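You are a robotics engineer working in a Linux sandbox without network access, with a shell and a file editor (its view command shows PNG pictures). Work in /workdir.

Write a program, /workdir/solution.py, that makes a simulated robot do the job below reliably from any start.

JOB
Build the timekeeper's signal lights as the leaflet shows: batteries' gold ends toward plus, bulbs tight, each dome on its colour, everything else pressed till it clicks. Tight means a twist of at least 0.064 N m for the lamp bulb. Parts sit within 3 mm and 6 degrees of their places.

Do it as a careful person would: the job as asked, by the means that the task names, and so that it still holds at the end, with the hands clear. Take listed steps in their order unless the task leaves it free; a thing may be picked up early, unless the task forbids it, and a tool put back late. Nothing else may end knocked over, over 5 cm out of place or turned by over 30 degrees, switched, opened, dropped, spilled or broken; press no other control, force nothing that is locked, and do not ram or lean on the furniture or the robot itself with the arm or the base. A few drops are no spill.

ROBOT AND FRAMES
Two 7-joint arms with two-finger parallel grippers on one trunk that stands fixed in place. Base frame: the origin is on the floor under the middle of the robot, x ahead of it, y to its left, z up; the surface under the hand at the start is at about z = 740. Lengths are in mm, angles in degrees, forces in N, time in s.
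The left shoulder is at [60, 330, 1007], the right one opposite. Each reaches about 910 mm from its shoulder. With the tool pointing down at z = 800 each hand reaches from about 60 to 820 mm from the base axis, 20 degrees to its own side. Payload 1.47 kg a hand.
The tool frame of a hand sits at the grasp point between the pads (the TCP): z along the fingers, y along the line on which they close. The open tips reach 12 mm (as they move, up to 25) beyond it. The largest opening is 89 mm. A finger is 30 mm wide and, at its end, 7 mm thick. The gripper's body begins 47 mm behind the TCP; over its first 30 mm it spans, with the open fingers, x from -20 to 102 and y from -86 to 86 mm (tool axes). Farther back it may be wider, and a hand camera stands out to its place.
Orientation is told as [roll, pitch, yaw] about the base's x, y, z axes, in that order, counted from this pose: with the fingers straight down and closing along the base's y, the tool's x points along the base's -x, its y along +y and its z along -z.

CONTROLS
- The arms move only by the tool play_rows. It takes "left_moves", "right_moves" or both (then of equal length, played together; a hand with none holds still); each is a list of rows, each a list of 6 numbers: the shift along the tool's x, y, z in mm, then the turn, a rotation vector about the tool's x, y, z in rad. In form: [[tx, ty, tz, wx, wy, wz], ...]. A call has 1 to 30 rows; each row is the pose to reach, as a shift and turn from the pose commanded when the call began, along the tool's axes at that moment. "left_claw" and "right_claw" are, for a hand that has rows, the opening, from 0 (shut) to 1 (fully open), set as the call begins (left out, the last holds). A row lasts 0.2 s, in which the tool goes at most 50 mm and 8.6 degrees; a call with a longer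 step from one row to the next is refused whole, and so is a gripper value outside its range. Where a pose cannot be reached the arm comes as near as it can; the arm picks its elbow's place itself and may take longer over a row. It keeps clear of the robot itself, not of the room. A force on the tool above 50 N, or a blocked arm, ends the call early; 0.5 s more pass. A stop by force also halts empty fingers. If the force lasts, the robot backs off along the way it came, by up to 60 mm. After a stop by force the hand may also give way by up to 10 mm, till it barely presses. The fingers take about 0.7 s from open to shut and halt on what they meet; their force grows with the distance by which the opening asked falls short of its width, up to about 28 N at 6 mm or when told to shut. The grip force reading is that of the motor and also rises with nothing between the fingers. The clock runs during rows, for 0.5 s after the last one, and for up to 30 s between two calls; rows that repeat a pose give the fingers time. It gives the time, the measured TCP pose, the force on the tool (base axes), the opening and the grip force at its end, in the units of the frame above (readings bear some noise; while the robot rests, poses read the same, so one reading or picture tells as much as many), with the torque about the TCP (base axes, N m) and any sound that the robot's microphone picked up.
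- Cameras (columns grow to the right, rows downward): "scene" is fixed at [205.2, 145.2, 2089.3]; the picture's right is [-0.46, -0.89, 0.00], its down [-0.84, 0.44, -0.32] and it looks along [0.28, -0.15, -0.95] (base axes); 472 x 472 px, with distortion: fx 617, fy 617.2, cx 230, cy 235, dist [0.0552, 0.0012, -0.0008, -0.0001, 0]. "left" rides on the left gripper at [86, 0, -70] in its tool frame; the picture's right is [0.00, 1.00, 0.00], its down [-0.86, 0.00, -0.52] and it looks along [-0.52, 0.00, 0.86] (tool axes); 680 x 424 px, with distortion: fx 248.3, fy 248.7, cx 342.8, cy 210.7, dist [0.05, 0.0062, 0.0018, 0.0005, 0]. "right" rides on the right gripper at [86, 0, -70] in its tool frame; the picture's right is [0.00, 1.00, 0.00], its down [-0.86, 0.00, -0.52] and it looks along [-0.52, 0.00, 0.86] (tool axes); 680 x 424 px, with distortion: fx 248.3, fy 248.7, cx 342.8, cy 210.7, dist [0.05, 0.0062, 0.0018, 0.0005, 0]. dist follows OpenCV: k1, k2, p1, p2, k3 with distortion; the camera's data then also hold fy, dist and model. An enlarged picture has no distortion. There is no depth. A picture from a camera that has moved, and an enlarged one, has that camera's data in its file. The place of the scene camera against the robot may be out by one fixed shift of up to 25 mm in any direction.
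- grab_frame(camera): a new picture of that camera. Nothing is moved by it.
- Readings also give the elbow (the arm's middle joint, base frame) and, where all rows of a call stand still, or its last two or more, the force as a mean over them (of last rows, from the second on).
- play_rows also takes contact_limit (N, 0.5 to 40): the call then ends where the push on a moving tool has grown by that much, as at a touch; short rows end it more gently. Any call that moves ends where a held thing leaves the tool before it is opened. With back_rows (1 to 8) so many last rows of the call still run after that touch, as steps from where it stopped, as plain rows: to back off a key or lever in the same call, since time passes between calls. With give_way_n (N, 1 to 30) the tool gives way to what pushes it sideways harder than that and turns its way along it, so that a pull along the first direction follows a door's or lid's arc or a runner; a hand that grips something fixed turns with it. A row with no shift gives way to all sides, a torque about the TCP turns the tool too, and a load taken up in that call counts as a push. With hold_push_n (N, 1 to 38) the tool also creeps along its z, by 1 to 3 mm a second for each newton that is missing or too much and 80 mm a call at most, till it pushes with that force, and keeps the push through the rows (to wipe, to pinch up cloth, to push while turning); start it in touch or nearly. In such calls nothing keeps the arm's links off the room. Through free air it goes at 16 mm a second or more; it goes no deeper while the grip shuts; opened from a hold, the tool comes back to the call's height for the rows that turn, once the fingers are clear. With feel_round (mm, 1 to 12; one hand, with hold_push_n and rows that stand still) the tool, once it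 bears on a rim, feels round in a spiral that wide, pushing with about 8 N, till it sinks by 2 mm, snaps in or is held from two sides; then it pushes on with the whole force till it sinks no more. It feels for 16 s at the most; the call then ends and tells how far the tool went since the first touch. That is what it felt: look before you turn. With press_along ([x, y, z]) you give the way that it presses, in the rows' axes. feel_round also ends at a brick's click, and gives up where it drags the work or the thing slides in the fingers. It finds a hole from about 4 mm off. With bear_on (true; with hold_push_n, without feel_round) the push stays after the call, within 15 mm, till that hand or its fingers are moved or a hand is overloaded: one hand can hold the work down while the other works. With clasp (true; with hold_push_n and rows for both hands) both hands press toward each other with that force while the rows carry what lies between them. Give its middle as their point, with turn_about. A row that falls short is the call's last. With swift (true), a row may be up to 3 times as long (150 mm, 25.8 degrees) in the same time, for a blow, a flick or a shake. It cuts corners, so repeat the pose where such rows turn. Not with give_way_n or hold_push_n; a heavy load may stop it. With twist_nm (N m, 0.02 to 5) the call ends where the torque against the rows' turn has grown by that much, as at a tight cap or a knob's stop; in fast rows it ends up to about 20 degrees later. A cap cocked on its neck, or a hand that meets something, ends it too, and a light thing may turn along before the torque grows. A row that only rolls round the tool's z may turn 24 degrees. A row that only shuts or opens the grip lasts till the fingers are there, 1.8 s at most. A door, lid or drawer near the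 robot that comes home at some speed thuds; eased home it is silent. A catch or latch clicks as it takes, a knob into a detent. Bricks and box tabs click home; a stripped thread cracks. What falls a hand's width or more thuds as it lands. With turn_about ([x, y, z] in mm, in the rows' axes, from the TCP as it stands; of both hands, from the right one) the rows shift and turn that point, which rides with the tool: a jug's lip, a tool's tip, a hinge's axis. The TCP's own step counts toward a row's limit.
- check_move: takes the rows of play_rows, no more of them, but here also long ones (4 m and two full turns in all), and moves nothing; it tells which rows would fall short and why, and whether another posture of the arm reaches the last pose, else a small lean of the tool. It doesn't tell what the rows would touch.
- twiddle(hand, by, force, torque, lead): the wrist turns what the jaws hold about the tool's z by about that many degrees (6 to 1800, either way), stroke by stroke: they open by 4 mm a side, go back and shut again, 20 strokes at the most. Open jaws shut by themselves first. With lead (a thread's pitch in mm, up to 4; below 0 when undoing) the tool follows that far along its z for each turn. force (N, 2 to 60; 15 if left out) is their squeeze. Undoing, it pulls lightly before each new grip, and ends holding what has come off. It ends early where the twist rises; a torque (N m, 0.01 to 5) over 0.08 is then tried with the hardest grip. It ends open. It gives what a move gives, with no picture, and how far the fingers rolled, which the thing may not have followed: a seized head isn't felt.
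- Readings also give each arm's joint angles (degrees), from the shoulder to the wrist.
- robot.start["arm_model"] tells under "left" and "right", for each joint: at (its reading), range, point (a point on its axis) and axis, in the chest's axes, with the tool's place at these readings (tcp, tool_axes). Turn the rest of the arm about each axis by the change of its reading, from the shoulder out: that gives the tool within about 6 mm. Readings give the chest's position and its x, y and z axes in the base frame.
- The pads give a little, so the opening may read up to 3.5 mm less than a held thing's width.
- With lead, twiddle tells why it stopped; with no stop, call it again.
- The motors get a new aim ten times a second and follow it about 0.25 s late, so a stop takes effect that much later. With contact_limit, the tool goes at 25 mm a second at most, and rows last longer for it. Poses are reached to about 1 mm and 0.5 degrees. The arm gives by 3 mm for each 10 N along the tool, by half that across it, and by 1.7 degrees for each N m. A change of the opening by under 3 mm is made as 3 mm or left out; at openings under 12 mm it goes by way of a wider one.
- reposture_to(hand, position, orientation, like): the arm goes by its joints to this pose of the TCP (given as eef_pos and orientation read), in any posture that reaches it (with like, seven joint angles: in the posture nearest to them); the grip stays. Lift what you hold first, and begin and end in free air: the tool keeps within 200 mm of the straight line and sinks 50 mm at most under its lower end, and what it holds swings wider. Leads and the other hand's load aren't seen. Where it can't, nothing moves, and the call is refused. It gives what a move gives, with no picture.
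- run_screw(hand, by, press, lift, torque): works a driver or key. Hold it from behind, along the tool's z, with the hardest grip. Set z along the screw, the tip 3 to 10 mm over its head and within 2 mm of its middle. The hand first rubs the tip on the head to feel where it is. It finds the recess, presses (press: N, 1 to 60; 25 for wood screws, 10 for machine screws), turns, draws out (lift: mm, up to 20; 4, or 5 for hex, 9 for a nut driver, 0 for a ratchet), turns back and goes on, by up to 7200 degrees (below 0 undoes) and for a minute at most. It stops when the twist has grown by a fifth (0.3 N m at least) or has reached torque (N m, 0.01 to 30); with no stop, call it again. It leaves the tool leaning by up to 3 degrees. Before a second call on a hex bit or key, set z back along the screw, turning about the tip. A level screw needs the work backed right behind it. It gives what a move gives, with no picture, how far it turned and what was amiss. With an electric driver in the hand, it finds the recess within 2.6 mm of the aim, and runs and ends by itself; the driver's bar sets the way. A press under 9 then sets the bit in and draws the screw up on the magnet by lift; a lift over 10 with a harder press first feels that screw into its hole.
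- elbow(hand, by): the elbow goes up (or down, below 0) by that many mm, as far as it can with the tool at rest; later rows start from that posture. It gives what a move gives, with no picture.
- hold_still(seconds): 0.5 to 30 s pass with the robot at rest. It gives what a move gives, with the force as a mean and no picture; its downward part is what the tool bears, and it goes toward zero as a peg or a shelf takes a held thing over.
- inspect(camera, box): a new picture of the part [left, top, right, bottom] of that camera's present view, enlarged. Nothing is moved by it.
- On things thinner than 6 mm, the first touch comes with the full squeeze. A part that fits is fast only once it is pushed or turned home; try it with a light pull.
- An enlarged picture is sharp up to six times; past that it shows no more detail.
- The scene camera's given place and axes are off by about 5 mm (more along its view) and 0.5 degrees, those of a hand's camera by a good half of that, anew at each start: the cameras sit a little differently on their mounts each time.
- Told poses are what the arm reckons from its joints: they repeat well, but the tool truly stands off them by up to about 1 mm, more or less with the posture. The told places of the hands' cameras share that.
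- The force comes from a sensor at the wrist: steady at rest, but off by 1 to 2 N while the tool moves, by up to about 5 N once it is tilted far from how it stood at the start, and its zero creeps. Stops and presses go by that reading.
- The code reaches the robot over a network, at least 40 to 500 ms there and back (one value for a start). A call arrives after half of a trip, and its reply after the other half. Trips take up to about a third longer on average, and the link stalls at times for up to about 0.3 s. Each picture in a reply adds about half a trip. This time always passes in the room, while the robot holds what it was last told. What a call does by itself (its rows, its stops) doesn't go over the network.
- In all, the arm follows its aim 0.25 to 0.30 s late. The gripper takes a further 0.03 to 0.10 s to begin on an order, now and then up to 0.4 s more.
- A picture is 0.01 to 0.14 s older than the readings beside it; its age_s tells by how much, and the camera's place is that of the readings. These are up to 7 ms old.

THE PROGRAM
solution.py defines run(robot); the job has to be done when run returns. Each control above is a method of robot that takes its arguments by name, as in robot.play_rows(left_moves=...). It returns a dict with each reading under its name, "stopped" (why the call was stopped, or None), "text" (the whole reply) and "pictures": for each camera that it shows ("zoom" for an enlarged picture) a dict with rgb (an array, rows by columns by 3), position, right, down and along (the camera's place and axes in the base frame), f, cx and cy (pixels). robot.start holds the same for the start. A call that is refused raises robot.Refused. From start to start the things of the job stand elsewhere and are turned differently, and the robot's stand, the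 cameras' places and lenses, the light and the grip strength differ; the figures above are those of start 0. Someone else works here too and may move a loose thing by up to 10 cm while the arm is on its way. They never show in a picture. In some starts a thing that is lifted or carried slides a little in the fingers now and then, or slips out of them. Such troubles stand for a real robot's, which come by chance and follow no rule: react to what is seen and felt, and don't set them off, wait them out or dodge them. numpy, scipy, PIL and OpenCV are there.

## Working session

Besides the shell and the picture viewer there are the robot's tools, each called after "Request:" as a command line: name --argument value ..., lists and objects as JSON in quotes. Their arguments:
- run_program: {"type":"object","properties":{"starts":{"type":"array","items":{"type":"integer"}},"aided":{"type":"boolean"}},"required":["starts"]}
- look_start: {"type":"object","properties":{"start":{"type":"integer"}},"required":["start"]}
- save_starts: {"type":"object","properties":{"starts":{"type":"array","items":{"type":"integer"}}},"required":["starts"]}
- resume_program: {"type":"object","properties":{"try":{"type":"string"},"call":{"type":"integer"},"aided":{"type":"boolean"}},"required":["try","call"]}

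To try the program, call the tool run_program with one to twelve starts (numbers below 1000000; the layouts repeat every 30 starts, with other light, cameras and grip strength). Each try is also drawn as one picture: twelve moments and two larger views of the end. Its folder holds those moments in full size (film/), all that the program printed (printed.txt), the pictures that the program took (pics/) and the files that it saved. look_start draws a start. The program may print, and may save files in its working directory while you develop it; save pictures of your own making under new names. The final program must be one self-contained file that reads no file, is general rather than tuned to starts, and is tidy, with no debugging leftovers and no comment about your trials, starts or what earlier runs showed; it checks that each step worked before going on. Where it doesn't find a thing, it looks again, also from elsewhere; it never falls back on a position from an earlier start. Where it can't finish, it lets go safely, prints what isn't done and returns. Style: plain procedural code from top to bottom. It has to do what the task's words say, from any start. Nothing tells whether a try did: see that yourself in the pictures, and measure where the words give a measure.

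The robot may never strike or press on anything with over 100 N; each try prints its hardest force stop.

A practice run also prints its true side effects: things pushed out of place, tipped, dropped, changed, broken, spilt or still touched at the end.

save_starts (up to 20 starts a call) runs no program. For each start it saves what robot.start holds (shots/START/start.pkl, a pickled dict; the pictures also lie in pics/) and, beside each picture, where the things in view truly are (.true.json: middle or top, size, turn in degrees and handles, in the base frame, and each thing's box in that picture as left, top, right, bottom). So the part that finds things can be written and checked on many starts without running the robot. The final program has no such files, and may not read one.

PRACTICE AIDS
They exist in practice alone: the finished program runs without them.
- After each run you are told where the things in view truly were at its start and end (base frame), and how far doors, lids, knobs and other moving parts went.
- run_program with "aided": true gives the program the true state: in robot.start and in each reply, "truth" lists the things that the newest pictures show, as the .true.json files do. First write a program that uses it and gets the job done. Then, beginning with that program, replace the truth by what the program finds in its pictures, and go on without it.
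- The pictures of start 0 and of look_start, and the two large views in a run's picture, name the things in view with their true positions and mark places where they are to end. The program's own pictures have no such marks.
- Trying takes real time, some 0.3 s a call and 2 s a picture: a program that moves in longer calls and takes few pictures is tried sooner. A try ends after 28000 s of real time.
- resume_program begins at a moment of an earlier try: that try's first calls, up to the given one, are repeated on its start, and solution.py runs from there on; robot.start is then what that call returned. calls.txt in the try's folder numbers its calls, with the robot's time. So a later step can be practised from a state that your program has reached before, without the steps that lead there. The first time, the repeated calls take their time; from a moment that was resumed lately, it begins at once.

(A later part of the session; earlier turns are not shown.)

```bash
cd /workdir; cat src/90_job.py
```

```text
# ---------------------------------------------------------------- keeping track of things

SURVEYS = ((0, 230), (45, 340), (-55, 120), (-20, 460))    # how far ahead and aside the cameras go


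def set_case(pose):
    world["case"] = np.r_[pose[0][:2], 0], turn(UP, heading_of(pose[1][:, 0]))
    for part in world["parts"]:
        if part["seat"]:
            part["pose"] = seat_pose(part["kind"], part["seat"])


def loose_parts(kind, colour):
    return [part for part in world["parts"] if (part["kind"], part["colour"]) == (kind, colour) and not part["seat"]]


def chart_table(views, fallen=()):
    """Notes the loose parts and the obstacles that these pictures show; a part that fell may lie on the case."""
    world["parts"] = [part for part in world["parts"] if part["seat"]]
    missing = [step[:2] for step in STEPS if all(part["seat"] != step[2] for part in world["parts"])]
    for level, tipped_too in ((TABLE, False), (TABLE, True), (DECK, True)):
        sorts = [sort for sort in dict.fromkeys(missing) if level == TABLE or sort == fallen]
        for part in agreed([part for view in views for part in sight(view, sorts, level, tipped_too)]):
            apart = all(np.linalg.norm(other["pose"][0] - part["pose"][0]) > (22 if level == TABLE else 15)
                        for other in world["parts"])
            if (part["kind"], part["colour"]) in missing and apart:
                missing.remove((part["kind"], part["colour"]))
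                world["parts"].append(dict(part, seat=None))
    find_obstacles(views)
    if not fallen:
        find_leaflet(views)


def survey(ahead, aside):
    """Pictures of the whole table from above."""
    views, axes = [], tilted(0, 16)
    for hand, side in (("right", -1), ("left", 1)):
        for x in (420, 590, 760):
            travel(hand, (np.array([x + ahead, aside * side, 1160]) - axes @ CAMERA_AT, axes))
            views.append(enlarged(hand, [124, 0, 560, 272]))
    return views


def ring_views(hand):
    """Pictures of the rings with the hand turned three ways."""
    rings = place(world["case"], [[x, y, DECK] for x, y in SOCKETS.values()])
    outward, views = unit((rings[1] - arm[hand]["points"][0]) * [1, 1, 0]), []
    for side, distance, slants in ((-80, 190, (-12, 0)), (0, 260, (0, 12, 24)), (80, 190, (-12, 0))):
        headings = heading_of(outward) + side + np.array([-20, 0, 20])
        for nearer in (0, 60, 120):
            try:
                go_to_view(rings[1] - outward * nearer, [hand], distance, headings, slants)
            except Setback:
                continue
            views.append(picture_of(hand, rings, 40))
            break
    return views


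def get_bearings():
    """Finds the case, calibrates the cameras on it and charts the table."""
    for hand in HANDS[::-1]:
        park(hand)
    views, surveys = [], iter(SURVEYS)
    for ahead, aside in surveys:
        views += survey(ahead, aside)
        balance_colours(views)
        world["case"] = find_case(views)
        if world["case"]:
            break
    else:
        raise Setback("the case is nowhere to be seen")
    chart_table(views)
    calibrate(ring_views("left") + ring_views("right"))
    views = [corrected(view, mount[view["hand"]]) for view in views]
    chart_table(views)
    for ahead, aside in surveys:
        if sum(part["score"] > 0.5 for part in world["parts"]) < len(STEPS):
            views += survey(ahead, aside)
            chart_table(views)


def chart_again(kind, colour, at_least):
    """Charts the table anew from at least that many surveys, and from more till a loose part of that kind shows."""
    views = []
    for count, (ahead, aside) in enumerate(SURVEYS, 1):
        views += survey(ahead, aside)
        if count >= at_least:
            update_case(views)
            chart_table(views, (kind, colour))
            if max((part["score"] for part in loose_parts(kind, colour)), default=0) > 0.55:
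                break
    world["stale"] = False


def mask_known_parts(view):
    """Marks as hidden what the seated and the held parts cover in a picture."""
    in_sight = [(part["pose"], part) for part in world["parts"] if part["seat"]]
    in_sight += [(compose(view["tool"], pose), part) for part, pose in held.values()]
    for pose, part in in_sight:
        cover = cv2.dilate(silhouette(view, pose, KINDS[part["kind"]]["body"]), np.ones((5, 5)))
        view["unhidden"] = unhidden(view) * (1 - cover)


def update_case(views):
    """Fits the case to its rings; searches the pictures for it if they are not where they were. Tells how it went."""
    for view in views:
        mask_known_parts(view)
    freedom = 5, 5, 0.5, 0.001, 0.001, 0.7
    pose, on_edge, seen = fit_outline(views, world["case"], RINGS, "ring", freedom, (5, 3, 2, 1.2))
    if on_edge < 0.6 or seen * len(views) < 0.12:
        rough = find_case(views)
        pose, on_edge, seen = fit_case(views, rough, (7, 4, 2.5, 1.5, 1.2)) if rough else (None, 0, 0)
        if on_edge < 0.6 or seen * len(views) < 0.4:
            return False
    set_case(pose)
    return True


def look_at_case(hand):
    rings = place(world["case"], [[x, y, DECK] for x, y in SOCKETS.values()])
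    return update_case([picture_of(hand, rings, 40)])


def fit_loose(views, part, pose, reaches):
    """Fits a loose part as it rests or, if that is clearly better, as propped up by what is beside it."""
    fit = fit_part(views, part, pose, (3, 3, 0.3, 0.3, 0.3, 4), reaches=reaches)
    if is_beside_something(part["kind"], pose):
        propped = fit_part(views, part, pose, (3, 3, 4, 6, 6, 4), reaches=reaches)
        if propped[1] > fit[1] + 0.1 and body_points(part["kind"], propped[0])[:, 2].min() > TABLE - 2:
            return propped
    return fit


def find_again(view, part):
    """The pose of a loose part in a close picture; None if it does not show there."""
    mask_known_parts(view)
    kind, before = part["kind"], part["pose"]
    levels = (TABLE, DECK) if is_over_case(before[0], 60) else (TABLE,)
    others = [other["pose"][0] for other in world["parts"] if other is not part]
    found = [seen for level in levels for seen in sight(view, [(kind, part["colour"])], level)
             if all(np.linalg.norm(other - seen["pose"][0]) > 15 for other in others)]
    pose, on_edge, in_view = fit_loose([view], part, before, (6, 4, 2.5, 1.5, 1.2))
    if part["score"] > 0.5 and on_edge * in_view > 0.65:
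        found.append(dict(pose=pose, score=0.6 * on_edge * in_view))
    if not found:
        return None
    pose = max(found, key=lambda seen: seen["score"] - np.linalg.norm(seen["pose"][0] - before[0]) / 150)["pose"]
    if "hollow" in KINDS[kind] and pose[1][:, 2] @ before[1][:, 2] < -0.7:
        pose = end_for_end(pose)
    return end_for_end(pose) if is_reversed(view, kind, pose) else pose


def locate(part):
    """Takes a close look at a loose part from above or, if it does not show, from aslant. Gives the picture."""
    misses = 0
    for _ in range(5):
        before = part["pose"]
        hand = go_to_view(before[0], HANDS, 200 + 60 * misses, slants=SLANTS[misses * 3:], part=part)
        view = picture_of(hand, before[0], 55 + 70 * misses + max(KINDS[part["kind"]]["half"]))
        part["pose"] = find_again(view, part) or before
        if part["pose"] is before:
            misses += 1
            if misses > 1:
                break
        elif np.linalg.norm(part["pose"][0] - before[0]) < 30 and abs(part["pose"][1][:, 2] @ before[1][:, 2]) > 0.7:
            part["pose"] = fit_loose([view], part, part["pose"], (3, 2, 1.2))[0]
            return view
    world["stale"] = True
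    raise Setback("the %s is not where it was" % part["kind"])


# ---------------------------------------------------------------- taking and placing

# How a held part may have slid: how far down, and by what pitch.
SLIDES = ((0, 0), (4, 0), (8, 0), (13, 0), (-4, 0), (0, -10), (0, 10), (0, -22), (0, 22), (6, -12), (6, 12))


def is_gripping(hand, part):
    return -5 < reading[hand + "_opening"] - width_of(part) < 8


def check_grip(hand):
    if not is_gripping(hand, held[hand][0]):
        raise Setback("the %s has slipped out" % held[hand][0]["kind"])


def part_picture(hand, part, pose, margin=14):
    corners = lattice((-1, 1), (-1, 1), (-1, 1)) * KINDS[part["kind"]]["half"]
    return picture_of(hand, place(pose, corners), margin)


def close_in(part, plan, top_view):
    """Brings the open fingers over a part and fits the planned grip to a last look. Tells whether it still serves."""
    hand, (p, R) = plan["hand"], plan["take"]
    grip = compose(invert(part["pose"]), (p, R))
    set_opening(hand, grip_openings(part)[1] + 6)
    travel(hand, (p + way_off(R) * 50, R))
    views = [top_view, part_picture(hand, part, part["pose"])]
    pose, _, _ = fit_loose(views, part, part["pose"], (6, 4, 2.5))
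    pose, on_edge, _ = fit_part(views[1:], part, pose, (2, 2, 0.3, 0.3, 0.3, 2), reaches=(4, 2.5, 1.5, 1.2))
    if on_edge < 0.4:
        raise Setback("the %s is not between the fingers" % part["kind"])
    part["pose"] = pose
    if is_reversed(views[1], part["kind"], pose):
        part["pose"] = end_for_end(pose)
        return False
    p, R = plan["take"] = compose(pose, grip)
    spare = room_for_hand(p[None], R[None], grip_openings(part), obstacles(part))
    return np.isfinite(pose_costs(hand, p[None], R[None], spare + 4, 40)[0])


def take(part, plan):
    """Takes a part up with the planned grip."""
    hand, (p, R) = plan["hand"], plan["take"]
    move(hand, (p + way_off(R) * 40, R), opening=grip_openings(part)[1], rest=2)
    stopped = move(hand, (p, R), step=4, contact_limit=6)
    if not is_at(hand, (p, R), 2.5 if stopped else 5):
        world["stale"] = True
        raise Setback("the fingers did not get down beside the %s" % part["kind"])
    play(hand, [aim[hand]] * 4, 0)
    if not is_gripping(hand, part):
        raise Setback("the fingers did not close on the %s" % part["kind"])
    pose_in_hand = compose(invert(tool_pose(hand)), part["pose"])
    pose_in_hand[0][1] = 0
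    held[hand] = part, pose_in_hand
    move(hand, raised(aim[hand], 50), step=12)
    check_grip(hand)


def fit_in_hand(view, part, pose):
    """A held part's pose and score, trying places farther down and other pitches in case it has slid."""
    view["unhidden"] = cv2.erode(np.ones(view["rgb"].shape[:2], np.float32), np.ones((7, 7)), borderValue=0)
    axes, pose = view["tool"][1], compose(view["tool"], pose)
    down = unit(-axes[2] * [1, 0, 1] + [0, 0, 0.3])
    best = -1, None
    for drop, pitch in SLIDES:
        doubt = (0.04 + 0.004 * abs(drop)) * (drop != 0) + (0.09 + 0.007 * abs(pitch)) * (pitch != 0)
        freedom = (2, 1, 2, 0.7, 4, 0.7) if pitch else (1.2, 1, 1.2, 0.7, 1, 0.7)
        start = nudged(pose, np.r_[down * drop, 0, pitch, 0], axes)
        found, on_edge, _ = fit_part([view], part, start, freedom, reaches=(3.5, 2.5, 1.5, 1.2), axes=axes,
                                     any_edge=0.12)
        best = max(best, (on_edge - doubt, found), key=lambda fit: fit[0])
    return best[1], best[0]


def look_in_hand(hand):
    """Measures how the held part sits between the fingers."""
    check_grip(hand)
    part, pose = held[hand]
    view = part_picture(hand, part, compose(tool_pose(hand), pose))
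    found, score = fit_in_hand(view, part, pose)
    if score < 0.3:
        raise Setback("the %s does not show clearly in the hand" % part["kind"])
    if is_reversed(view, part["kind"], found):
        found = end_for_end(found)
    held[hand] = part, compose(invert(view["tool"]), found)


def tool_for(hand, goal, axes):
    """The tool pose, nearest to these axes, that puts the held part at its goal."""
    part, pose = held[hand]
    carried = axes @ pose[1]
    if part["kind"] == "cover":
        wanted = goal[1] @ turn(UP, 0 if carried[:, 0] @ goal[1][:, 0] > 0 else 180)
    else:
        wanted = Rotation.align_vectors([goal[1][:, 2]], [carried[:, 2]])[0].as_matrix() @ carried
    return compose((goal[0], wanted), invert(pose))


def let_go(hand):
    """Opens the fingers and draws them off upward."""
    part, pose = held.pop(hand)
    part["pose"] = compose(tool_pose(hand), pose)
    play(hand, [raised(aim[hand], 0.3)] * 4, grip_openings(part)[1])
    p, R = aim[hand]
    move(hand, (p + way_off(R) * 45, R), step=10)


def lay_down(hand, goal, axes):
    part = held[hand][0]
    travel(hand, raised(tool_for(hand, goal, axes), 40))
    look_in_hand(hand)
    move(hand, raised(tool_for(hand, goal, axes), 10), step=10)
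    move(hand, raised(tool_for(hand, goal, axes), -4), step=1.2, contact_limit=4)
    let_go(hand)
    part["pose"] = goal


def height_over(hand, goal):
    return (compose(tool_pose(hand), held[hand][1])[0] - goal[0])[2]


def downward(hand):
    return (aim[hand][1].T @ -UP).tolist()


def ease_off(hand):
    """Lets the tool give way till it hardly presses."""
    play(hand, [aim[hand]] * 8, hold_push_n=1.5, give_way_n=2, press_along=downward(hand))


def make_sure_of_case(hand):
    """Finds the case from where the hand is or, if its rings are hidden there, from a better place."""
    if look_at_case(hand):
        return
    back = aim[hand]
    if not look_at_case(go_to_view(place(world["case"], [*SOCKETS["amber"], DECK]), [hand], 240)):
        world["stale"] = True
        raise Setback("the case's rings are not where they were")
    travel(hand, back)


def line_up(hand, spot, axes):
    """Brings the held part over its seat, by pictures of both. Gives the tool's pose with the part seated."""
    kind = held[hand][0]["kind"]
    for find_case_with in (make_sure_of_case, look_at_case):
        find_case_with(hand)
        look_in_hand(hand)
        p, R = tool_for(hand, seat_pose(kind, spot), axes)
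        if (room_for_hand(p[None] + UP, R[None], grip_openings(held[hand][0])[:1], obstacles())[0] < -2.5
                or rotation_between(R, axes) > 45):
            raise Setback("the %s sits too badly in the fingers" % kind)
        if np.linalg.norm((p - aim[hand][0])[:2]) > 15 or rotation_between(R, aim[hand][1]) > 10:
            travel_above(hand, (p, R), HOVER[kind] + 45, HOVER[kind])
        move(hand, raised((p, R), HOVER[kind]), step=10, rest=2)
    return p, R


def set_in_seat(hand, spot, axes):
    """Lowers the held part into its seat and lets go once it bears there."""
    part = held[hand][0]
    kind = part["kind"]
    usual, highest = {"battery": (9.5, 11.5), "bulb": (8.5, 10.5)}.get(kind, (3.5, 3.5))
    travel_above(hand, tool_for(hand, seat_pose(kind, spot), axes), HOVER[kind] + 45, HOVER[kind])
    for _ in range(2):
        seated = line_up(hand, spot, axes)
        goal, world["clicks"] = seat_pose(kind, spot), 0
        bears = move(hand, raised(seated, -6), step=(HOVER[kind] + 6) / 24, contact_limit=5)
        check_grip(hand)
        if height_over(hand, goal) > usual and not world["clicks"]:
            play(hand, [aim[hand]] * 5, hold_push_n=12, feel_round=4, press_along=downward(hand))
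        if np.linalg.norm(reading[hand + "_ft_force"]) > 4.5:
            ease_off(hand)
        check_grip(hand)
        if world["clicks"] or (bears and height_over(hand, goal) <= highest):
            let_go(hand)
            part.update(seat=spot, pose=goal, presses=0)
            return
        move(hand, raised(aim[hand], HOVER[kind] + 20 - height_over(hand, goal)), step=10)
    raise Setback("the %s does not go into its seat" % kind)


def stroke(part, point, headings, path):
    """Sets the shut finger tips on a point of a part and takes them along a path, pressing lightly."""
    hand, pose = plan_from_above(point, tip_length(0), [0], part, 45, headings)
    set_opening(hand, 0)
    travel(hand, raised(pose, 40))
    move(hand, raised(pose, 15), step=10)
    move(hand, raised(pose, -6), step=2, contact_limit=3)
    p, R = aim[hand]
    play(hand, [(p + shift, R) for shift in path], hold_push_n=4, press_along=downward(hand))
    move(hand, raised(aim[hand], 45), step=5)
    set_opening(hand, 60)


def topple(part):
    """Tips a cover that lies on its side over its lower edge, best onto its open side. Tells whether there was room."""
    (p, R), (_, half_width, half_height) = part["pose"], KINDS["cover"]["half"]
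    for way in np.outer((-1, 1), unit(R[:, 2] * [1, 1, 0])):
        flat = raised((p + way * (half_width + half_height), turn(np.cross(UP, way), 90) @ R), half_height - half_width)
        rim = place(flat, lattice(np.linspace(-1, 1, 9), (-1, 0, 1), (-1, 1)) * KINDS["cover"]["half"])
        if distance_to(rim, obstacles(part), 0).min() > 3:
            arc = turn(np.cross(UP, way), np.linspace(0, 60, 20)) @ UP - UP
            stroke(part, p + UP * half_width + way * half_height, heading_of(way) + np.array([90, -90]),
                   arc * 2 * half_width)
            part["pose"] = flat
            return True
    return False


def drag_clear(part):
    """Drags or rolls a part toward more room."""
    body = body_points(part["kind"], part["pose"])
    top = body[body[:, 2] > body[:, 2].max() - 0.6].mean(0)
    ways = turn(UP, np.arange(0, 360, 15))[:, :, 0]
    merit = sum(np.minimum(distance_to(body + ways[:, None] * far, obstacles(part), 0).min(1), 25)
                for far in (10, 20, 30))
    merit -= 0.25 * np.ptp(body @ ways.T, axis=0) + 0.6 * np.min(strains(top + ways * 30), 0)
    way = ways[merit.argmax()]
    rolls = part["kind"] != "cover" and abs(part["pose"][1][2, 2]) < 0.7
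    length = 25 + 0.8 * (top[2] - TABLE) if rolls else 32
    stroke(part, top, heading_of(way) + np.array([0, 180, 30, -30, 150, 210]), np.linspace(0 * way, length * way, 20))
    part["pose"] = part["pose"][0] + way * 28, part["pose"][1]


def make_grippable(part):
    on_its_side = part["kind"] == "cover" and abs(part["pose"][1][2, 1]) > 0.9
    if not (on_its_side and topple(part)):
        drag_clear(part)


def find_grip(part, seat, relays):
    """Finds a part and brings a hand over it. Gives the plan, or None if no grip serves as the part lies."""
    top_view = locate(part)
    world["misses"] += 1
    for _ in range(3 if world["misses"] <= 3 else 0):
        plan = plan_transfer(part, seat, relays)
        if not np.isfinite(plan["cost"]):
            break
        if close_in(part, plan, top_view):
            return plan
    return None


def bring(kind, colour, spot):
    """Takes a loose part of that kind to its seat, by way of the table if it needs another grip."""
    parts = loose_parts(kind, colour)
    if not parts:
        world["stale"] = True
        raise Setback("no loose %s is to be seen" % kind)
    part = parts[0]
    if len(parts) > 1:
        part = min(parts, key=lambda part: (part["score"] < 0.55, plan_transfer(part, seat_pose(kind, spot))["cost"]))
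    for relays in range(4):
        plan = find_grip(part, seat_pose(kind, spot), relays)
        if plan is None:
            world["misses"] = 0
            make_grippable(part)
            continue
        take(part, plan)
        world["misses"] = 0
        if plan["to_seat"]:
            set_in_seat(plan["hand"], spot, plan["give"][1])
            return part
        lay_down(plan["hand"], plan["goal"], plan["give"][1])
    raise Setback("no grip takes the %s to its seat" % kind)


# ---------------------------------------------------------------- fastening

def shows_in_seat(hand, part):
    look_at_case(hand)
    seat = part["pose"]
    view = part_picture(hand, part, seat)
    if part["kind"] == "dome":
        ring = silhouette(view, seat, [lathe((-33.5, 34))])
        view["unhidden"] = unhidden(view) * (1 - ring)
    pose, on_edge, _ = fit_part([view], part, raised(seat, 2), (3, 3, 2, 2, 2, 2))
    off = pose[0] - seat[0]
    return (on_edge > 0.48 and np.linalg.norm(off[:2]) < 4.5 and off[2] < 11
            and angle_between(pose[1][:, 2], seat[1][:, 2]) < 14)


def check_in_seat(hand, part):
    """Looks whether a part stands in its seat, and once more from elsewhere before it counts as loose again."""
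    if shows_in_seat(hand, part):
        return
    if not shows_in_seat(go_to_view(part["pose"][0], part=part), part):
        part["seat"], world["stale"] = None, True
    raise Setback("the %s did not show in its seat" % part["kind"])


def press_home(part):
    """Presses on a part's top with the shut finger tips, till it clicks."""
    height = KINDS[part["kind"]]["half"][1 if part["kind"] == "battery" else 2]
    hand, pose = plan_from_above(raised(part["pose"], height)[0], tip_length(0), [0], part, 16)
    set_opening(hand, 70)
    travel(hand, raised(pose, 50))
    check_in_seat(hand, part)
    pose = raised(part["pose"], height)[0] - pose[1][:, 2] * tip_length(0), pose[1]
    move(hand, raised(pose, 16), opening=0, step=8, rest=3)
    move(hand, raised(pose, -3), step=1.6, contact_limit=5)
    for force in (15, 27, 38, 38):
        if not world["clicks"]:
            play(hand, [aim[hand]] * 9, hold_push_n=force, give_way_n=2, press_along=downward(hand))
    ease_off(hand)
    move(hand, raised(aim[hand], 40), step=10)
    aim[hand] = tool_pose(hand)
    if not world["clicks"]:
        part["presses"] += 1
        if part["presses"] > 2:
            part["seat"] = None     # It is to be taken up and set in anew.
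        raise Setback("the %s did not click" % part["kind"])


def holds_twist(hand):
    """Grips the bulb and turns it on slowly. Tells whether the twist rose well past what counts as tight."""
    p, R = aim[hand]
    play(hand, [(p, R)] * 4, 0)
    stopped = play(hand, [(p, R @ turn(UP, angle)) for angle in np.arange(0.5, 12.1, 0.5)], twist_nm=0.09)
    gripped = 24 < reading[hand + "_opening"] < 31
    play(hand, [aim[hand]] * 4, 42)
    return bool(stopped) and gripped


def screw_tight(part):
    """Grips the standing bulb from above and turns it till the twist is well past what counts as tight."""
    height = KINDS["bulb"]["grip"] + 13
    hand, pose = plan_from_above(raised(part["pose"], height)[0], 0, (28, 42), part, 4)
    set_opening(hand, 60)
    travel(hand, raised(pose, 50))
    check_in_seat(hand, part)
    pose = raised(part["pose"], height)[0], pose[1]
    move(hand, raised(pose, 30), opening=40, step=10, rest=2)
    if move(hand, pose, step=4, contact_limit=6):
        raise Setback("the fingers met something beside the bulb")
    tight = False
    for _ in range(3):
        if not tight:
            reply = call("twiddle", hand=hand, by=900, force=15, torque=0.08, lead=2.5)
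            aim[hand] = tool_pose(hand)
            tight = "torque asked" in str(reply["stopped"]) and holds_twist(hand)
    move(hand, raised(aim[hand], 45), step=10)
    if not tight:
        raise Setback("the bulb did not come tight")


def recover():
    """After a setback: puts down what is still held and lifts the hand clear."""
    hand = link["working"]
    if hand is None:
        return
    aim[hand] = tool_pose(hand)
    if hand in held and not is_gripping(hand, held[hand][0]):
        del held[hand]
        world["stale"] = True
    if hand not in held and reading[hand + "_finger_force"] > 5 and reading[hand + "_opening"] > 5:
        set_opening(hand, min(reading[hand + "_opening"] + 12, FULL_OPENING))
    move(hand, raised(aim[hand], max(10, 900 - aim[hand][0][2])), step=12)
    if hand in held:
        put_aside(hand)


def place_aside(hand):
    """A free place for the held part, as near to a way that it rests as the grip allows: its pose and the tool's."""
    part, pose = held[hand]
    goals = [resting(spot, heading, rest) for spot in free_spots(part) for rest in ways_to_lay(part)
             for heading in range(0, 360, 45)]
    if not goals:
        return None
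    tools = [compose((goal[0], goal[1] @ turn(UP, roll)), invert(pose)) for goal in goals for roll in rolls_of(part)]
    p, R = (np.array(x) for x in zip(*tools))
    drop = np.maximum(1 - room_for_hand(p, R, grip_openings(part), []), 0)
    p += UP * drop[:, None]
    lean = angle_between(R[:, :, 2], -UP)
    spare = np.where(lean < 80, room_for_hand(p, R, grip_openings(part), obstacles()), -1)
    costs = pose_costs(hand, p, R, spare) + 0.4 * lean + 40 * np.abs(R[:, 2, 1]) + 4 * drop
    best = costs.argmin()
    return (goals[best // len(rolls_of(part))], (p[best], R[best])) if np.isfinite(costs[best]) else None


def set_down(hand, depth):
    """Lowers the held part till it bears, that far at the most, and lets go."""
    move(hand, raised(aim[hand], -depth), step=2.3, contact_limit=4)
    let_go(hand)


def put_aside(hand):
    """Lays the held part gently on a free place or, failing that, right below the hand."""
    part, aside = held[hand][0], place_aside(hand)
    if aside:
        travel(hand, raised(aside[1], 40))
        set_down(hand, 55)
        part["pose"] = aside[0]
    else:
        set_down(hand, aim[hand][0][2] - TABLE)
        world["stale"] = True


def carry_out(kind, colour, spot):
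    """One step of the leaflet, tried again after setbacks."""
    world.update(mishaps=[], misses=0)
    for attempt in range(10):
        try:
            if attempt:
                recover()
            if world["stale"]:
                chart_again(kind, colour, 1 + attempt // 3)
            part = next((part for part in world["parts"] if part["seat"] == spot), None)
            part = part or bring(kind, colour, spot)
            if kind == "bulb":
                screw_tight(part)
            elif kind == "reflector":
                check_in_seat(link["working"], part)
            elif not world["clicks"]:
                press_home(part)
            return
        except (Setback, link["robot"].Refused, ValueError) as trouble:
            print("Setback:", trouble)
            world["mishaps"].append(link["goal"])
    raise Setback("the %s could not be fitted" % kind)


def finish():
    """Leaves the hands empty and clear of the work."""
    try:
        recover()
        if link["working"]:
            park(link["working"])
    except (Setback, link["robot"].Refused, ValueError) as trouble:
        print("The hand could not be parked:", trouble)
        for hand in list(held):
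            set_down(hand, aim[hand][0][2] - TABLE)


def run(robot):
    begin(robot)
    left_to_do = list(STEPS)
    try:
        get_bearings()
        while left_to_do:
            carry_out(*left_to_do[0])
            del left_to_do[0]
    except Exception as trouble:
        print("Stopped:", trouble)
        print("Not done:", ", ".join(step[0] for step in left_to_do))
    finish()
```

```bash
cd /workdir; cat src/10_core.py src/20_shapes.py src/30_motion.py
```

```text
"""Builds the timekeeper's signal lights in the order of the leaflet.

The hand cameras survey the table and are calibrated on the case's coloured rings. Each part is then
found by fitting its outline, taken with a planned grip, checked in the hand and put in its seat.
Lengths are in mm, angles in degrees and forces in N.
"""
import itertools
import math

import cv2
import numpy as np
from scipy.optimize import least_squares
from scipy.spatial.transform import Rotation

HANDS = ("left", "right")
UP = np.array([0.0, 0.0, 1.0])
FINGERS_DOWN = np.diag([-1.0, 1.0, -1.0])
CAMERA_AT = np.array([86.0, 0.0, -70.0])
CAMERA_PITCH = 31.1
FULL_OPENING = 88.7
TABLE = 740.0
DECK = TABLE + 38.0
SIDE = {"left": 1, "right": -1}
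PARKING = np.array([230.0, 620.0, 1030.0])

link = {}       # the robot
reading = {}    # its newest readings
aim = {}        # per hand, the pose last commanded
arm = {}        # per hand, the arm's joints with all angles at zero
mount = {}      # per hand, the correction of its camera's place
balance = {}    # per hand, the gains that take out its camera's colour cast
held = {}       # per hand, the part that it holds and that part's pose in the tool's frame
world = dict(parts=[], blocks=[], leaflet=[], case=None, clicks=0, stale=False, mishaps=[], misses=0)


class Setback(Exception):
    """A step did not work out and may be tried again."""


# ---------------------------------------------------------------- geometry

def turn(axis, degrees):
    return Rotation.from_rotvec(np.multiply.outer(np.radians(degrees), np.asarray(axis, float))).as_matrix()


def unit(v):
    return v / np.maximum(np.linalg.norm(v, axis=-1, keepdims=True), 1e-9)


def heading_of(v):
    return math.degrees(math.atan2(v[1], v[0]))


def angle_between(a, b):
    return np.degrees(np.arccos(np.clip(np.sum(unit(a) * unit(b), axis=-1), -1, 1)))


def rotation_between(A, B):
    return math.degrees(Rotation.from_matrix(A.T @ B).magnitude())


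def tilted(heading, tilt):
    """Tool axes with the camera's side toward that heading and raised by that tilt."""
    return turn(UP, heading) @ turn([0, -1, 0], tilt) @ np.diag([1.0, -1.0, -1.0])


def compose(a, b):
    """Poses are pairs of a place and axes; b is given in the frame of a."""
    return a[0] + a[1] @ b[0], a[1] @ b[1]


def invert(a):
    return -a[1].T @ a[0], a[1].T


def place(pose, points):
    return pose[0] + np.asarray(points, float) @ pose[1].T


def raised(pose, height):
    return pose[0] + UP * height, pose[1]


# ---------------------------------------------------------------- kinematics

def read_arm(hand, start):
    model = start["arm_model"][hand]
    points, axes = np.array(model["point"], float), unit(np.array(model["axis"], float))
    tcp, tool = np.array(model["tcp"], float), np.array(model["tool_axes"], float).T
    for j in range(7):
        back = turn(axes[j], -model["at"][j])
        points[j + 1:] = (points[j + 1:] - points[j]) @ back.T + points[j]
        axes[j + 1:] = axes[j + 1:] @ back.T
        tcp, tool = back @ (tcp - points[j]) + points[j], back @ tool
    chest = np.array(start["chest position"], float), np.array(start["chest axes"], float).T
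    axes = axes @ chest[1].T
    low, high = np.array(model["range"], float).T + [[6], [-6]]
    low[3] = 26
    arm[hand] = dict(points=place(chest, points), axes=axes, tool=compose(chest, (tcp, tool)), low=low, high=high,
                     skew=np.array([np.cross(np.eye(3), a) for a in axes]))


def forward(hand, joints):
    """For rows of joint angles: the tool's places and axes, and the joints' places and axes."""
    model, angles = arm[hand], np.radians(joints)
    R, t = np.tile(np.eye(3), (len(angles), 1, 1)), np.zeros((len(angles), 3))
    points, axes = np.empty((2, len(angles), 7, 3))
    for j, skew in enumerate(model["skew"]):
        points[:, j], axes[:, j] = R @ model["points"][j] + t, R @ model["axes"][j]
        angle = angles[:, j, None, None]
        R = R @ (np.eye(3) + np.sin(angle) * skew + (1 - np.cos(angle)) * (skew @ skew))
        t = points[:, j] - R @ model["points"][j]
    return R @ model["tool"][0] + t, R @ model["tool"][1], points, axes


def inverse(hand, p, R, like=None):
    """Joint angles for rows of tool poses, with the elbow up, and a cost that is infinite out of reach."""
    model = arm[hand]
    wrist = p - 200 * R[:, :, 2] - model["points"][0]
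    joints = np.tile([0.0, 20, 0, 90, 0, 60, 0], (len(p), 1))
    joints[:, 0] = np.degrees(np.arctan2(wrist[:, 1], wrist[:, 0])) * model["axes"][0][2]
    if like is not None:
        joints[:, :6] = like[:6]
    for step in range(36):
        at, axes, points, spins = forward(hand, joints)
        error = np.hstack([(p - at) / 300, R[:, :, 2] - axes[:, :, 2]])
        J = np.concatenate([np.cross(spins, at[:, None] - points) / 300, np.cross(spins, axes[:, None, :, 2])], 2)
        J = J[:, :6].transpose(0, 2, 1)
        drift = -np.radians(joints[:, :6]) * [0, 0, 0.4, 0, 0.25, 0] * (step < 24 and like is None)
        damped = J @ J.transpose(0, 2, 1) + (2e-3 if step < 24 else 2e-4) * np.eye(6)
        rest = np.linalg.solve(damped, error[:, :, None] - J @ drift[:, :, None])
        change = drift + (J.transpose(0, 2, 1) @ rest)[:, :, 0]
        change *= np.minimum(1, 0.35 / np.maximum(np.abs(change).max(1, keepdims=True), 1e-9))
        joints[:, :6] = np.clip(joints[:, :6] + np.degrees(change), model["low"][:6], model["high"][:6])
    at, axes, _, spins = forward(hand, joints)
    joints[:, 6] = np.degrees(np.arctan2(np.sum(np.cross(axes[:, :, 0], R[:, :, 0]) * spins[:, 6], 1),
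                                         np.sum(axes[:, :, 0] * R[:, :, 0], 1)))
    miss = np.linalg.norm(p - at, axis=1) + 3 * angle_between(axes[:, :, 2], R[:, :, 2])
    size = np.abs(joints)
    cost = (np.maximum(45 - joints[:, 3], 0) * 0.6 + np.maximum(joints[:, 3] - 148, 0) * 1.5
            + np.maximum(size[:, 6] - 130, 0) * 0.4 + np.maximum(size[:, 4] - 45, 0) * 0.3 + size[:, 2] * 0.1)
    from_other = np.linalg.norm(p[:, :2] - PARKING[:2] * [1, -SIDE[hand]], axis=1)
    from_shoulder = np.linalg.norm(wrist + [0, 2 * model["points"][0][1], 0], axis=1)
    cost += np.maximum(500 - from_other, 0) * 0.1 + np.maximum(380 - from_shoulder, 0) * 0.1
    for other, (place_then, axes_then) in world["mishaps"]:
        alike = (np.linalg.norm(p - place_then, axis=1) < 130) & (np.sum(R * axes_then, (1, 2)) > 2.75)
        cost += 10 * alike * (other == hand)
    usable = ((miss < 0.7) & (size[:, 6] < model["high"][6]) & (size[:, 4] < 110) & (joints[:, 3] < 166)
              & (from_other > 280) & (from_shoulder > 280))
    return joints, np.where(usable, cost, np.inf)


# ---------------------------------------------------------------- shapes and clearances

def lathe(*profile):
    """Points of a turned body from pairs of height and radius."""
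    angles = np.radians(np.arange(0, 360, 7.5))
    return np.array([[r * math.cos(a), r * math.sin(a), z] for z, r in profile for a in angles])


def lattice(xs, ys, zs):
    return np.array([[x, y, z] for x in xs for y in ys for z in zs], float)


# Each kind of part, about its middle, with z toward its top (a battery's: toward its gold end):
# its body in convex pieces, half its size, the height at which it is gripped, how far past that the finger tips
# may reach (best first), how it can rest (a tilt, a roll and its middle's height; the usual way first),
# how it may be propped up, and the edge of the hollow in its underside, if that is what tells its ends apart.
KINDS = {
    "battery": dict(body=[lathe((-25, 12), (-24.2, 12.8), (22.6, 12.8), (23.4, 12))],
                    half=(12.8, 12.8, 25), grip=0, over=(8, 5.5, 3.5), rests=[(90, 0, 12.8), (0, 0, 25)]),
    "cover": dict(body=[lattice((-61.1, 61.1), (-20.3, 20.3), (-16.4, 16.4))],
                  half=(61.3, 20.4, 16.4), grip=0, over=(6.5, 2, -3),
                  rests=[(0, 0, 16.4), (90, 0, 61.3), (90, 90, 20.4), (180, 0, 16.4)],
                  hollow=lattice((-58.6, 58.6), (-17.8, 17.8), [-16.4])),
    "cap": dict(body=[lathe((-9.7, 15.9), (6.2, 15.9), (9.7, 13))],
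                half=(15.9, 15.9, 9.7), grip=0, over=(5, 2, -1),
                rests=[(0, 0, 9.7), (90, 0, 15.9), (180, 0, 9.7)], hollow=lathe((-8.7, 5.15))),
    "reflector": dict(body=[lathe((-8, 19.5), (-7, 20.5), (8, 20.5))],
                      half=(20.5, 20.5, 8), grip=0, over=(-0.5, -2, 2),
                      rests=[(0, 0, 8), (90, 0, 20.5), (180, 0, 8)], hollow=lathe((-8, 11.5))),
    "bulb": dict(body=[lathe((25.8, 0), (25, 5.6), (22, 10.6), (18, 13.3), (13, 14.1), (8, 14.1), (2, 12.6), (-5, 8.2)),
                       lathe((-5, 8.2), (-11.2, 7.5)), lathe((-11.2, 5.6), (-23.2, 5.4), (-24.2, 3))],
                 half=(14.1, 14.1, 26), grip=11, over=(9, 6.5, 4.5), rests=[(76, 0, 11.6), (170, 0, 25.8)]),
    "dome": dict(body=[lathe((-33.5, 26.8), (17.8, 26.7), (25, 23.7), (30, 17.4), (32.3, 11.3), (33.5, 0))],
                 half=(26.9, 26.9, 33.5), grip=0, over=(12, 8, 4), rests=[(90, 0, 26.8), (0, 0, 33.5)],
                 propped=[(27, 0, 42)]),
}

# Places on the case, in its own frame: the origin lies under its middle on the floor.
SOCKETS = {"green": (-82.0, 34.7), "amber": (0.0, 34.7), "red": (82.0, 34.7)}
CELLS = ((-77.2, -43.3), (-22.5, -43.3))
BAY = (-49.9, -43.3)
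STEM = (74.3, -43.3)

# The leaflet's steps: each part's kind and colour, and where its middle sits in the end.
STEPS = ([("battery", "red and gold", (x, y, DECK + 15)) for x, y in CELLS]
         + [("cover", "white", (*BAY, DECK + 17)), ("cap", "white", (*STEM, DECK + 14))]
         + [("reflector", "metal", (x, y, DECK + 8)) for x, y in SOCKETS.values()]
         + [("bulb", "grey", (x, y, DECK + 31)) for x, y in SOCKETS.values()]
         + [("dome", colour, (x, y, DECK + 33.5)) for colour, (x, y) in SOCKETS.items()])


def block(pose, half, turned=False):
    """An obstacle: a box, or a cylinder about its z axis."""
    return pose[0], pose[1], np.array(half, float), turned


def part_blocks(part):
    pose, kind = part["pose"], part["kind"]
    if kind == "bulb":
        return [block((place(pose, [0, 0, 11]), pose[1]), (13.5, 13.5, 13.5), True),
                block((place(pose, [0, 0, -13]), pose[1]), (8, 8, 13), True)]
    return [block(pose, KINDS[kind]["half"], kind != "cover")]


def case_blocks():
    def standing(x, y, half_x, half_y, top, turned=False):
        middle = place(world["case"], [x, y, (TABLE + top) / 2])
        return block((middle, world["case"][1]), (half_x, half_y, (top - TABLE) / 2), turned)

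    blocks = [standing(0, 0, 130, 78, DECK), standing(*STEM, 5, 5, DECK + 16, True)]
    for x, y in SOCKETS.values():
        blocks += [standing(x, y, 10.3, 10.3, DECK + 20, True), standing(x, y, 23.5, 23.5, DECK + 5, True)]
    for x, y in CELLS:
        for end in (-1, 1):
            blocks += [standing(x + 21 * end, y, 3, 16.4, DECK + 12), standing(x + 27 * end, y, 1.5, 9, DECK + 19)]
    return blocks


def obstacles(without=None):
    """Everything known to stand on the table."""
    blocks = world["blocks"] + world["leaflet"] + (case_blocks() if world["case"] else [])
    carried = [part for part, _ in held.values()]
    for part in world["parts"]:
        if part["pose"] is not None and not any(part is other for other in carried + [without]):
            blocks += part_blocks(part)
    return blocks


def distance_to(points, blocks, ground=TABLE):
    """How far each point is from the ground and the blocks; below zero within them."""
    gap = points[..., 2] - ground
    flat = points.reshape(-1, 3)
    low, high = flat.min(0, initial=np.inf) - 40, flat.max(0, initial=-np.inf) + 40
    for middle, axes, half, turned in blocks:
        extent = np.abs(axes) @ half
        if (middle + extent < low).any() or (middle - extent > high).any():
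            continue
        x, y, z = np.moveaxis(np.abs((points - middle) @ axes), -1, 0)
        sides = [np.hypot(x, y) - half[0], z - half[2]] if turned else [x - half[0], y - half[1], z - half[2]]
        outside = np.sqrt(sum(np.maximum(side, 0) ** 2 for side in sides))
        gap = np.minimum(gap, outside + np.minimum(np.max(sides, 0), 0))
    return gap


def tip_length(opening):
    """How far the finger tips reach beyond the TCP."""
    return math.sqrt(55 ** 2 - (35.5 - (FULL_OPENING - opening) / 2) ** 2) - 30


def hand_pieces(opening):
    """The hand as convex pieces in the tool's frame: two pads, then the parts behind them."""
    tip, inner = tip_length(opening), opening / 2
    pads, links = [], []
    for side in (-1, 1):
        pads.append(np.vstack([lattice((-15, -7.5, 0, 7.5, 15), (inner, inner + 7), (tip, tip - 9, tip - 22, tip - 38)),
                               lattice((-7, 7), [inner + 12], (tip - 9, tip - 22))]) * [1, side, 1])
        links.append(np.vstack([lattice((-14, 14), (inner - 2, inner + 14, inner + 27), (tip - 40, tip - 56)),
                                lattice((-10, 10), [inner + 42], (tip - 70, tip - 85)),
                                lattice((-14, 14), (12, 40), [-62])]) * [1, side, 1])
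    body = np.vstack([lattice((-20, 0, 20), (-45, -22, 0, 22, 45), [-47]),
                      lattice((-30, 30), (-50, 0, 50), (-85, -120)), lattice((-48,), (-20, 0, 20), (-85, -125)),
                      lathe((-155, 42), (-200, 45), (-250, 60))[::6]])
    camera = lattice((70, 87, 104), (-14, 14), (-60, -78, -96))
    return pads + links + [body, camera]


def clearance(p, R, points, blocks):
    """For rows of tool poses, the least distance of points that ride with the tool from the blocks."""
    return distance_to(p[:, None] + points @ R.transpose(0, 2, 1), blocks).min(1)


def riding_points(hand):
    """Points all over a hand and what it holds."""
    points = hand_pieces(reading[hand + "_opening"])
    if hand in held:
        part, pose = held[hand]
        half = np.array(KINDS[part["kind"]]["half"])
        points.append(place(pose, lattice((-1, 0, 1), (-1, 0, 1), (-1, 0, 1)) * half))
    return np.vstack(points)


# ---------------------------------------------------------------- moving

def call(control, **arguments):
    reply = getattr(link["robot"], control)(**arguments)
    reading.update({name: value for name, value in reply.items() if name.startswith(HANDS)})
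    heard = str(reply.get("heard") or "")
    world["clicks"] += "snap" in heard or "click" in heard
    return reply


def tool_pose(hand):
    axes = Rotation.from_euler("xyz", reading[hand + "_orientation"], degrees=True).as_matrix() @ FINGERS_DOWN
    return np.array(reading[hand + "_eef_pos"], float), axes


def is_at(hand, pose, within=3.0):
    p, R = tool_pose(hand)
    return np.linalg.norm(p - pose[0]) < within and rotation_between(R, pose[1]) < within


def play(hand, poses, opening=None, **options):
    """Plays tool poses as rows and keeps track of the commanded pose. Tells why it stopped, or None."""
    back = invert(aim[hand])
    rows = [np.r_[p, Rotation.from_matrix(R).as_rotvec()].tolist() for p, R in (compose(back, x) for x in poses)]
    if opening is not None:
        options[hand + "_claw"] = float(np.clip(opening / FULL_OPENING, 0, 1))
    reply = call("play_rows", **{hand + "_moves": rows}, **options)
    aim[hand] = poses[-1]
    if reply["stopped"] or "hold_push_n" in options or "out of reach" in reply["text"]:
        aim[hand] = tool_pose(hand)
    return reply["stopped"]


def move(hand, pose, step=40.0, rest=1, **options):
    """Moves the tool in a straight line."""
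    p, R = aim[hand]
    spin = Rotation.from_matrix(R.T @ pose[1]).as_rotvec()
    count = math.ceil(max(min(np.linalg.norm(pose[0] - p) / step, 24), math.degrees(np.linalg.norm(spin)) / 7, 1))
    poses = [(p + (pose[0] - p) * s, R @ Rotation.from_rotvec(spin * s).as_matrix())
             for s in np.arange(1, count + 1) / count]
    return play(hand, poses + poses[-1:] * rest, **options)


def set_opening(hand, opening):
    if abs(opening - reading[hand + "_opening"]) > 2:
        play(hand, [aim[hand]] * 3, opening)


def reposture(hand, pose, joints):
    """Goes to a pose by the joints. Tells whether the robot found a way."""
    angles = Rotation.from_matrix(pose[1] @ FINGERS_DOWN).as_euler("xyz", degrees=True)
    try:
        reply = call("reposture_to", hand=hand, position=pose[0].tolist(), orientation=angles.tolist(),
                     like=joints.tolist())
    except link["robot"].Refused:
        return False
    aim[hand] = pose
    if reply["stopped"] or not is_at(hand, pose, 10):
        aim[hand] = tool_pose(hand)
        raise Setback("the arm stopped on its way: %s" % reply["stopped"])
    return True


def route(hand, goal, goal_joints):
    """Three legs of joint angles (up, across, down), no higher than it takes to keep clear of what stands about."""
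    ends = [tool_pose(hand), goal]
    blocks, points = obstacles(), riding_points(hand)
    best = -np.inf, None
    for height in (0, 860, 900, 950, 1000, 1050, 1100):
        stops = [np.array(reading[hand + "_joint angles"], float)] * 2 + [goal_joints] * 2
        for via, (p, R) in enumerate(ends, 1):
            if height > p[2]:
                inward = (arm[hand]["points"][0] - p) * [1, 1, 0]
                pull = np.clip(np.linalg.norm(inward) - 640, 0, 0.35 * (height - p[2]))
                above = p + UP * (height - p[2]) + unit(inward) * pull
                roll = stops[via][6]
                stops[via] = inverse(hand, above[None], R[None], stops[via])[0][0]
                stops[via][6] = np.clip(roll + (stops[via][6] - roll + 180) % 360 - 180, -172, 172)
        legs = [np.linspace(a, b, int(np.abs(b - a).max() * 2) + 1) for a, b in zip(stops, stops[1:])]
        gaps = []
        for leg in legs:
            p, R, joints, _ = forward(hand, np.vstack([leg[::4], leg[-1]]))
            forearm = np.linspace(joints[:, 3], joints[:, 5], 5, axis=1)
            gaps.append(np.minimum(clearance(p, R, points, blocks), distance_to(forearm, blocks).min(1) - 60))
            if leg is legs[1]:
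                over_table = clearance(p, R, points, [])
        spare = min(gaps[0].min() - min(gaps[0][0] - 3, 20), gaps[1].min() - 26, over_table.min() - 66,
                    gaps[2].min() - np.clip(gaps[2][-1] - 3, 0, 20))
        if spare > best[0] and min(gaps[1].min(), gaps[2].min(), gaps[0].min() - min(gaps[0][0] - 3, 0)) > 0:
            best = spare, legs
        if spare >= 0:
            break
    if best[1] is None:
        raise Setback("no free way leads there")
    return best[1]


def follow(hand, poses):
    """Plays a dense path of tool poses as rows."""
    rows = [aim[hand]]
    for pose, following in zip(poses, poses[1:]):
        if np.linalg.norm(following[0] - rows[-1][0]) > 25 or rotation_between(following[1], rows[-1][1]) > 7.5:
            rows.append(pose)
    if play(hand, rows[1:] + poses[-1:] * 2) or not is_at(hand, poses[-1], 10):
        aim[hand] = tool_pose(hand)
        raise Setback("the arm fell short on its way")


def glide(hand, leg, end=None):
    """Goes along a path of joint angles: by the joints, in pieces if need be, or else by rows."""
    p, R, _, _ = forward(hand, leg)
    poses = list(zip(p, R))[:-1] + [end or (p[-1], R[-1])]
    off_line = np.linalg.norm(np.cross(p - p[0], unit(p[-1] - p[0])), axis=1).max()
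    if off_line < 150 and p[:, 2].min() > min(p[0, 2], p[-1, 2]) - 35 and reposture(hand, poses[-1], leg[-1]):
        return
    if len(leg) < 60:
        follow(hand, poses)
    else:
        glide(hand, leg[:len(leg) // 2 + 1])
        glide(hand, leg[len(leg) // 2:], end)


def travel(hand, goal):
    """Takes the tool through free air to a pose, with the other arm out of the way."""
    if link["working"] not in (None, hand):
        park(link["working"])
    link.update(working=hand, goal=(hand, goal))
    joints, cost = inverse(hand, goal[0][None], goal[1][None])
    if not np.isfinite(cost[0]):
        raise Setback("a pose is out of reach")
    if not is_at(hand, aim[hand], 1.5):
        aim[hand] = tool_pose(hand)
    legs = [leg for leg in route(hand, goal, joints[0]) if len(leg) > 2]
    for leg in legs:
        glide(hand, leg, goal if leg is legs[-1] else None)
    if aim[hand] is not goal or not is_at(hand, goal, 1.0):
        move(hand, goal)


def travel_above(hand, pose, highest, lowest):
    """Takes the tool above a pose, as high as the arm's reach allows between these two heights."""
    heights = np.linspace(highest, lowest, 4)
    _, costs = inverse(hand, pose[0] + heights[:, None] * UP, np.tile(pose[1], (4, 1, 1)))
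    travel(hand, raised(pose, heights[np.isfinite(costs).argmax()]))


def park(hand):
    link["working"] = hand
    travel(hand, (PARKING * [1, SIDE[hand], 1], tilted(60 * SIDE[hand], 0)))
    link["working"] = None
```

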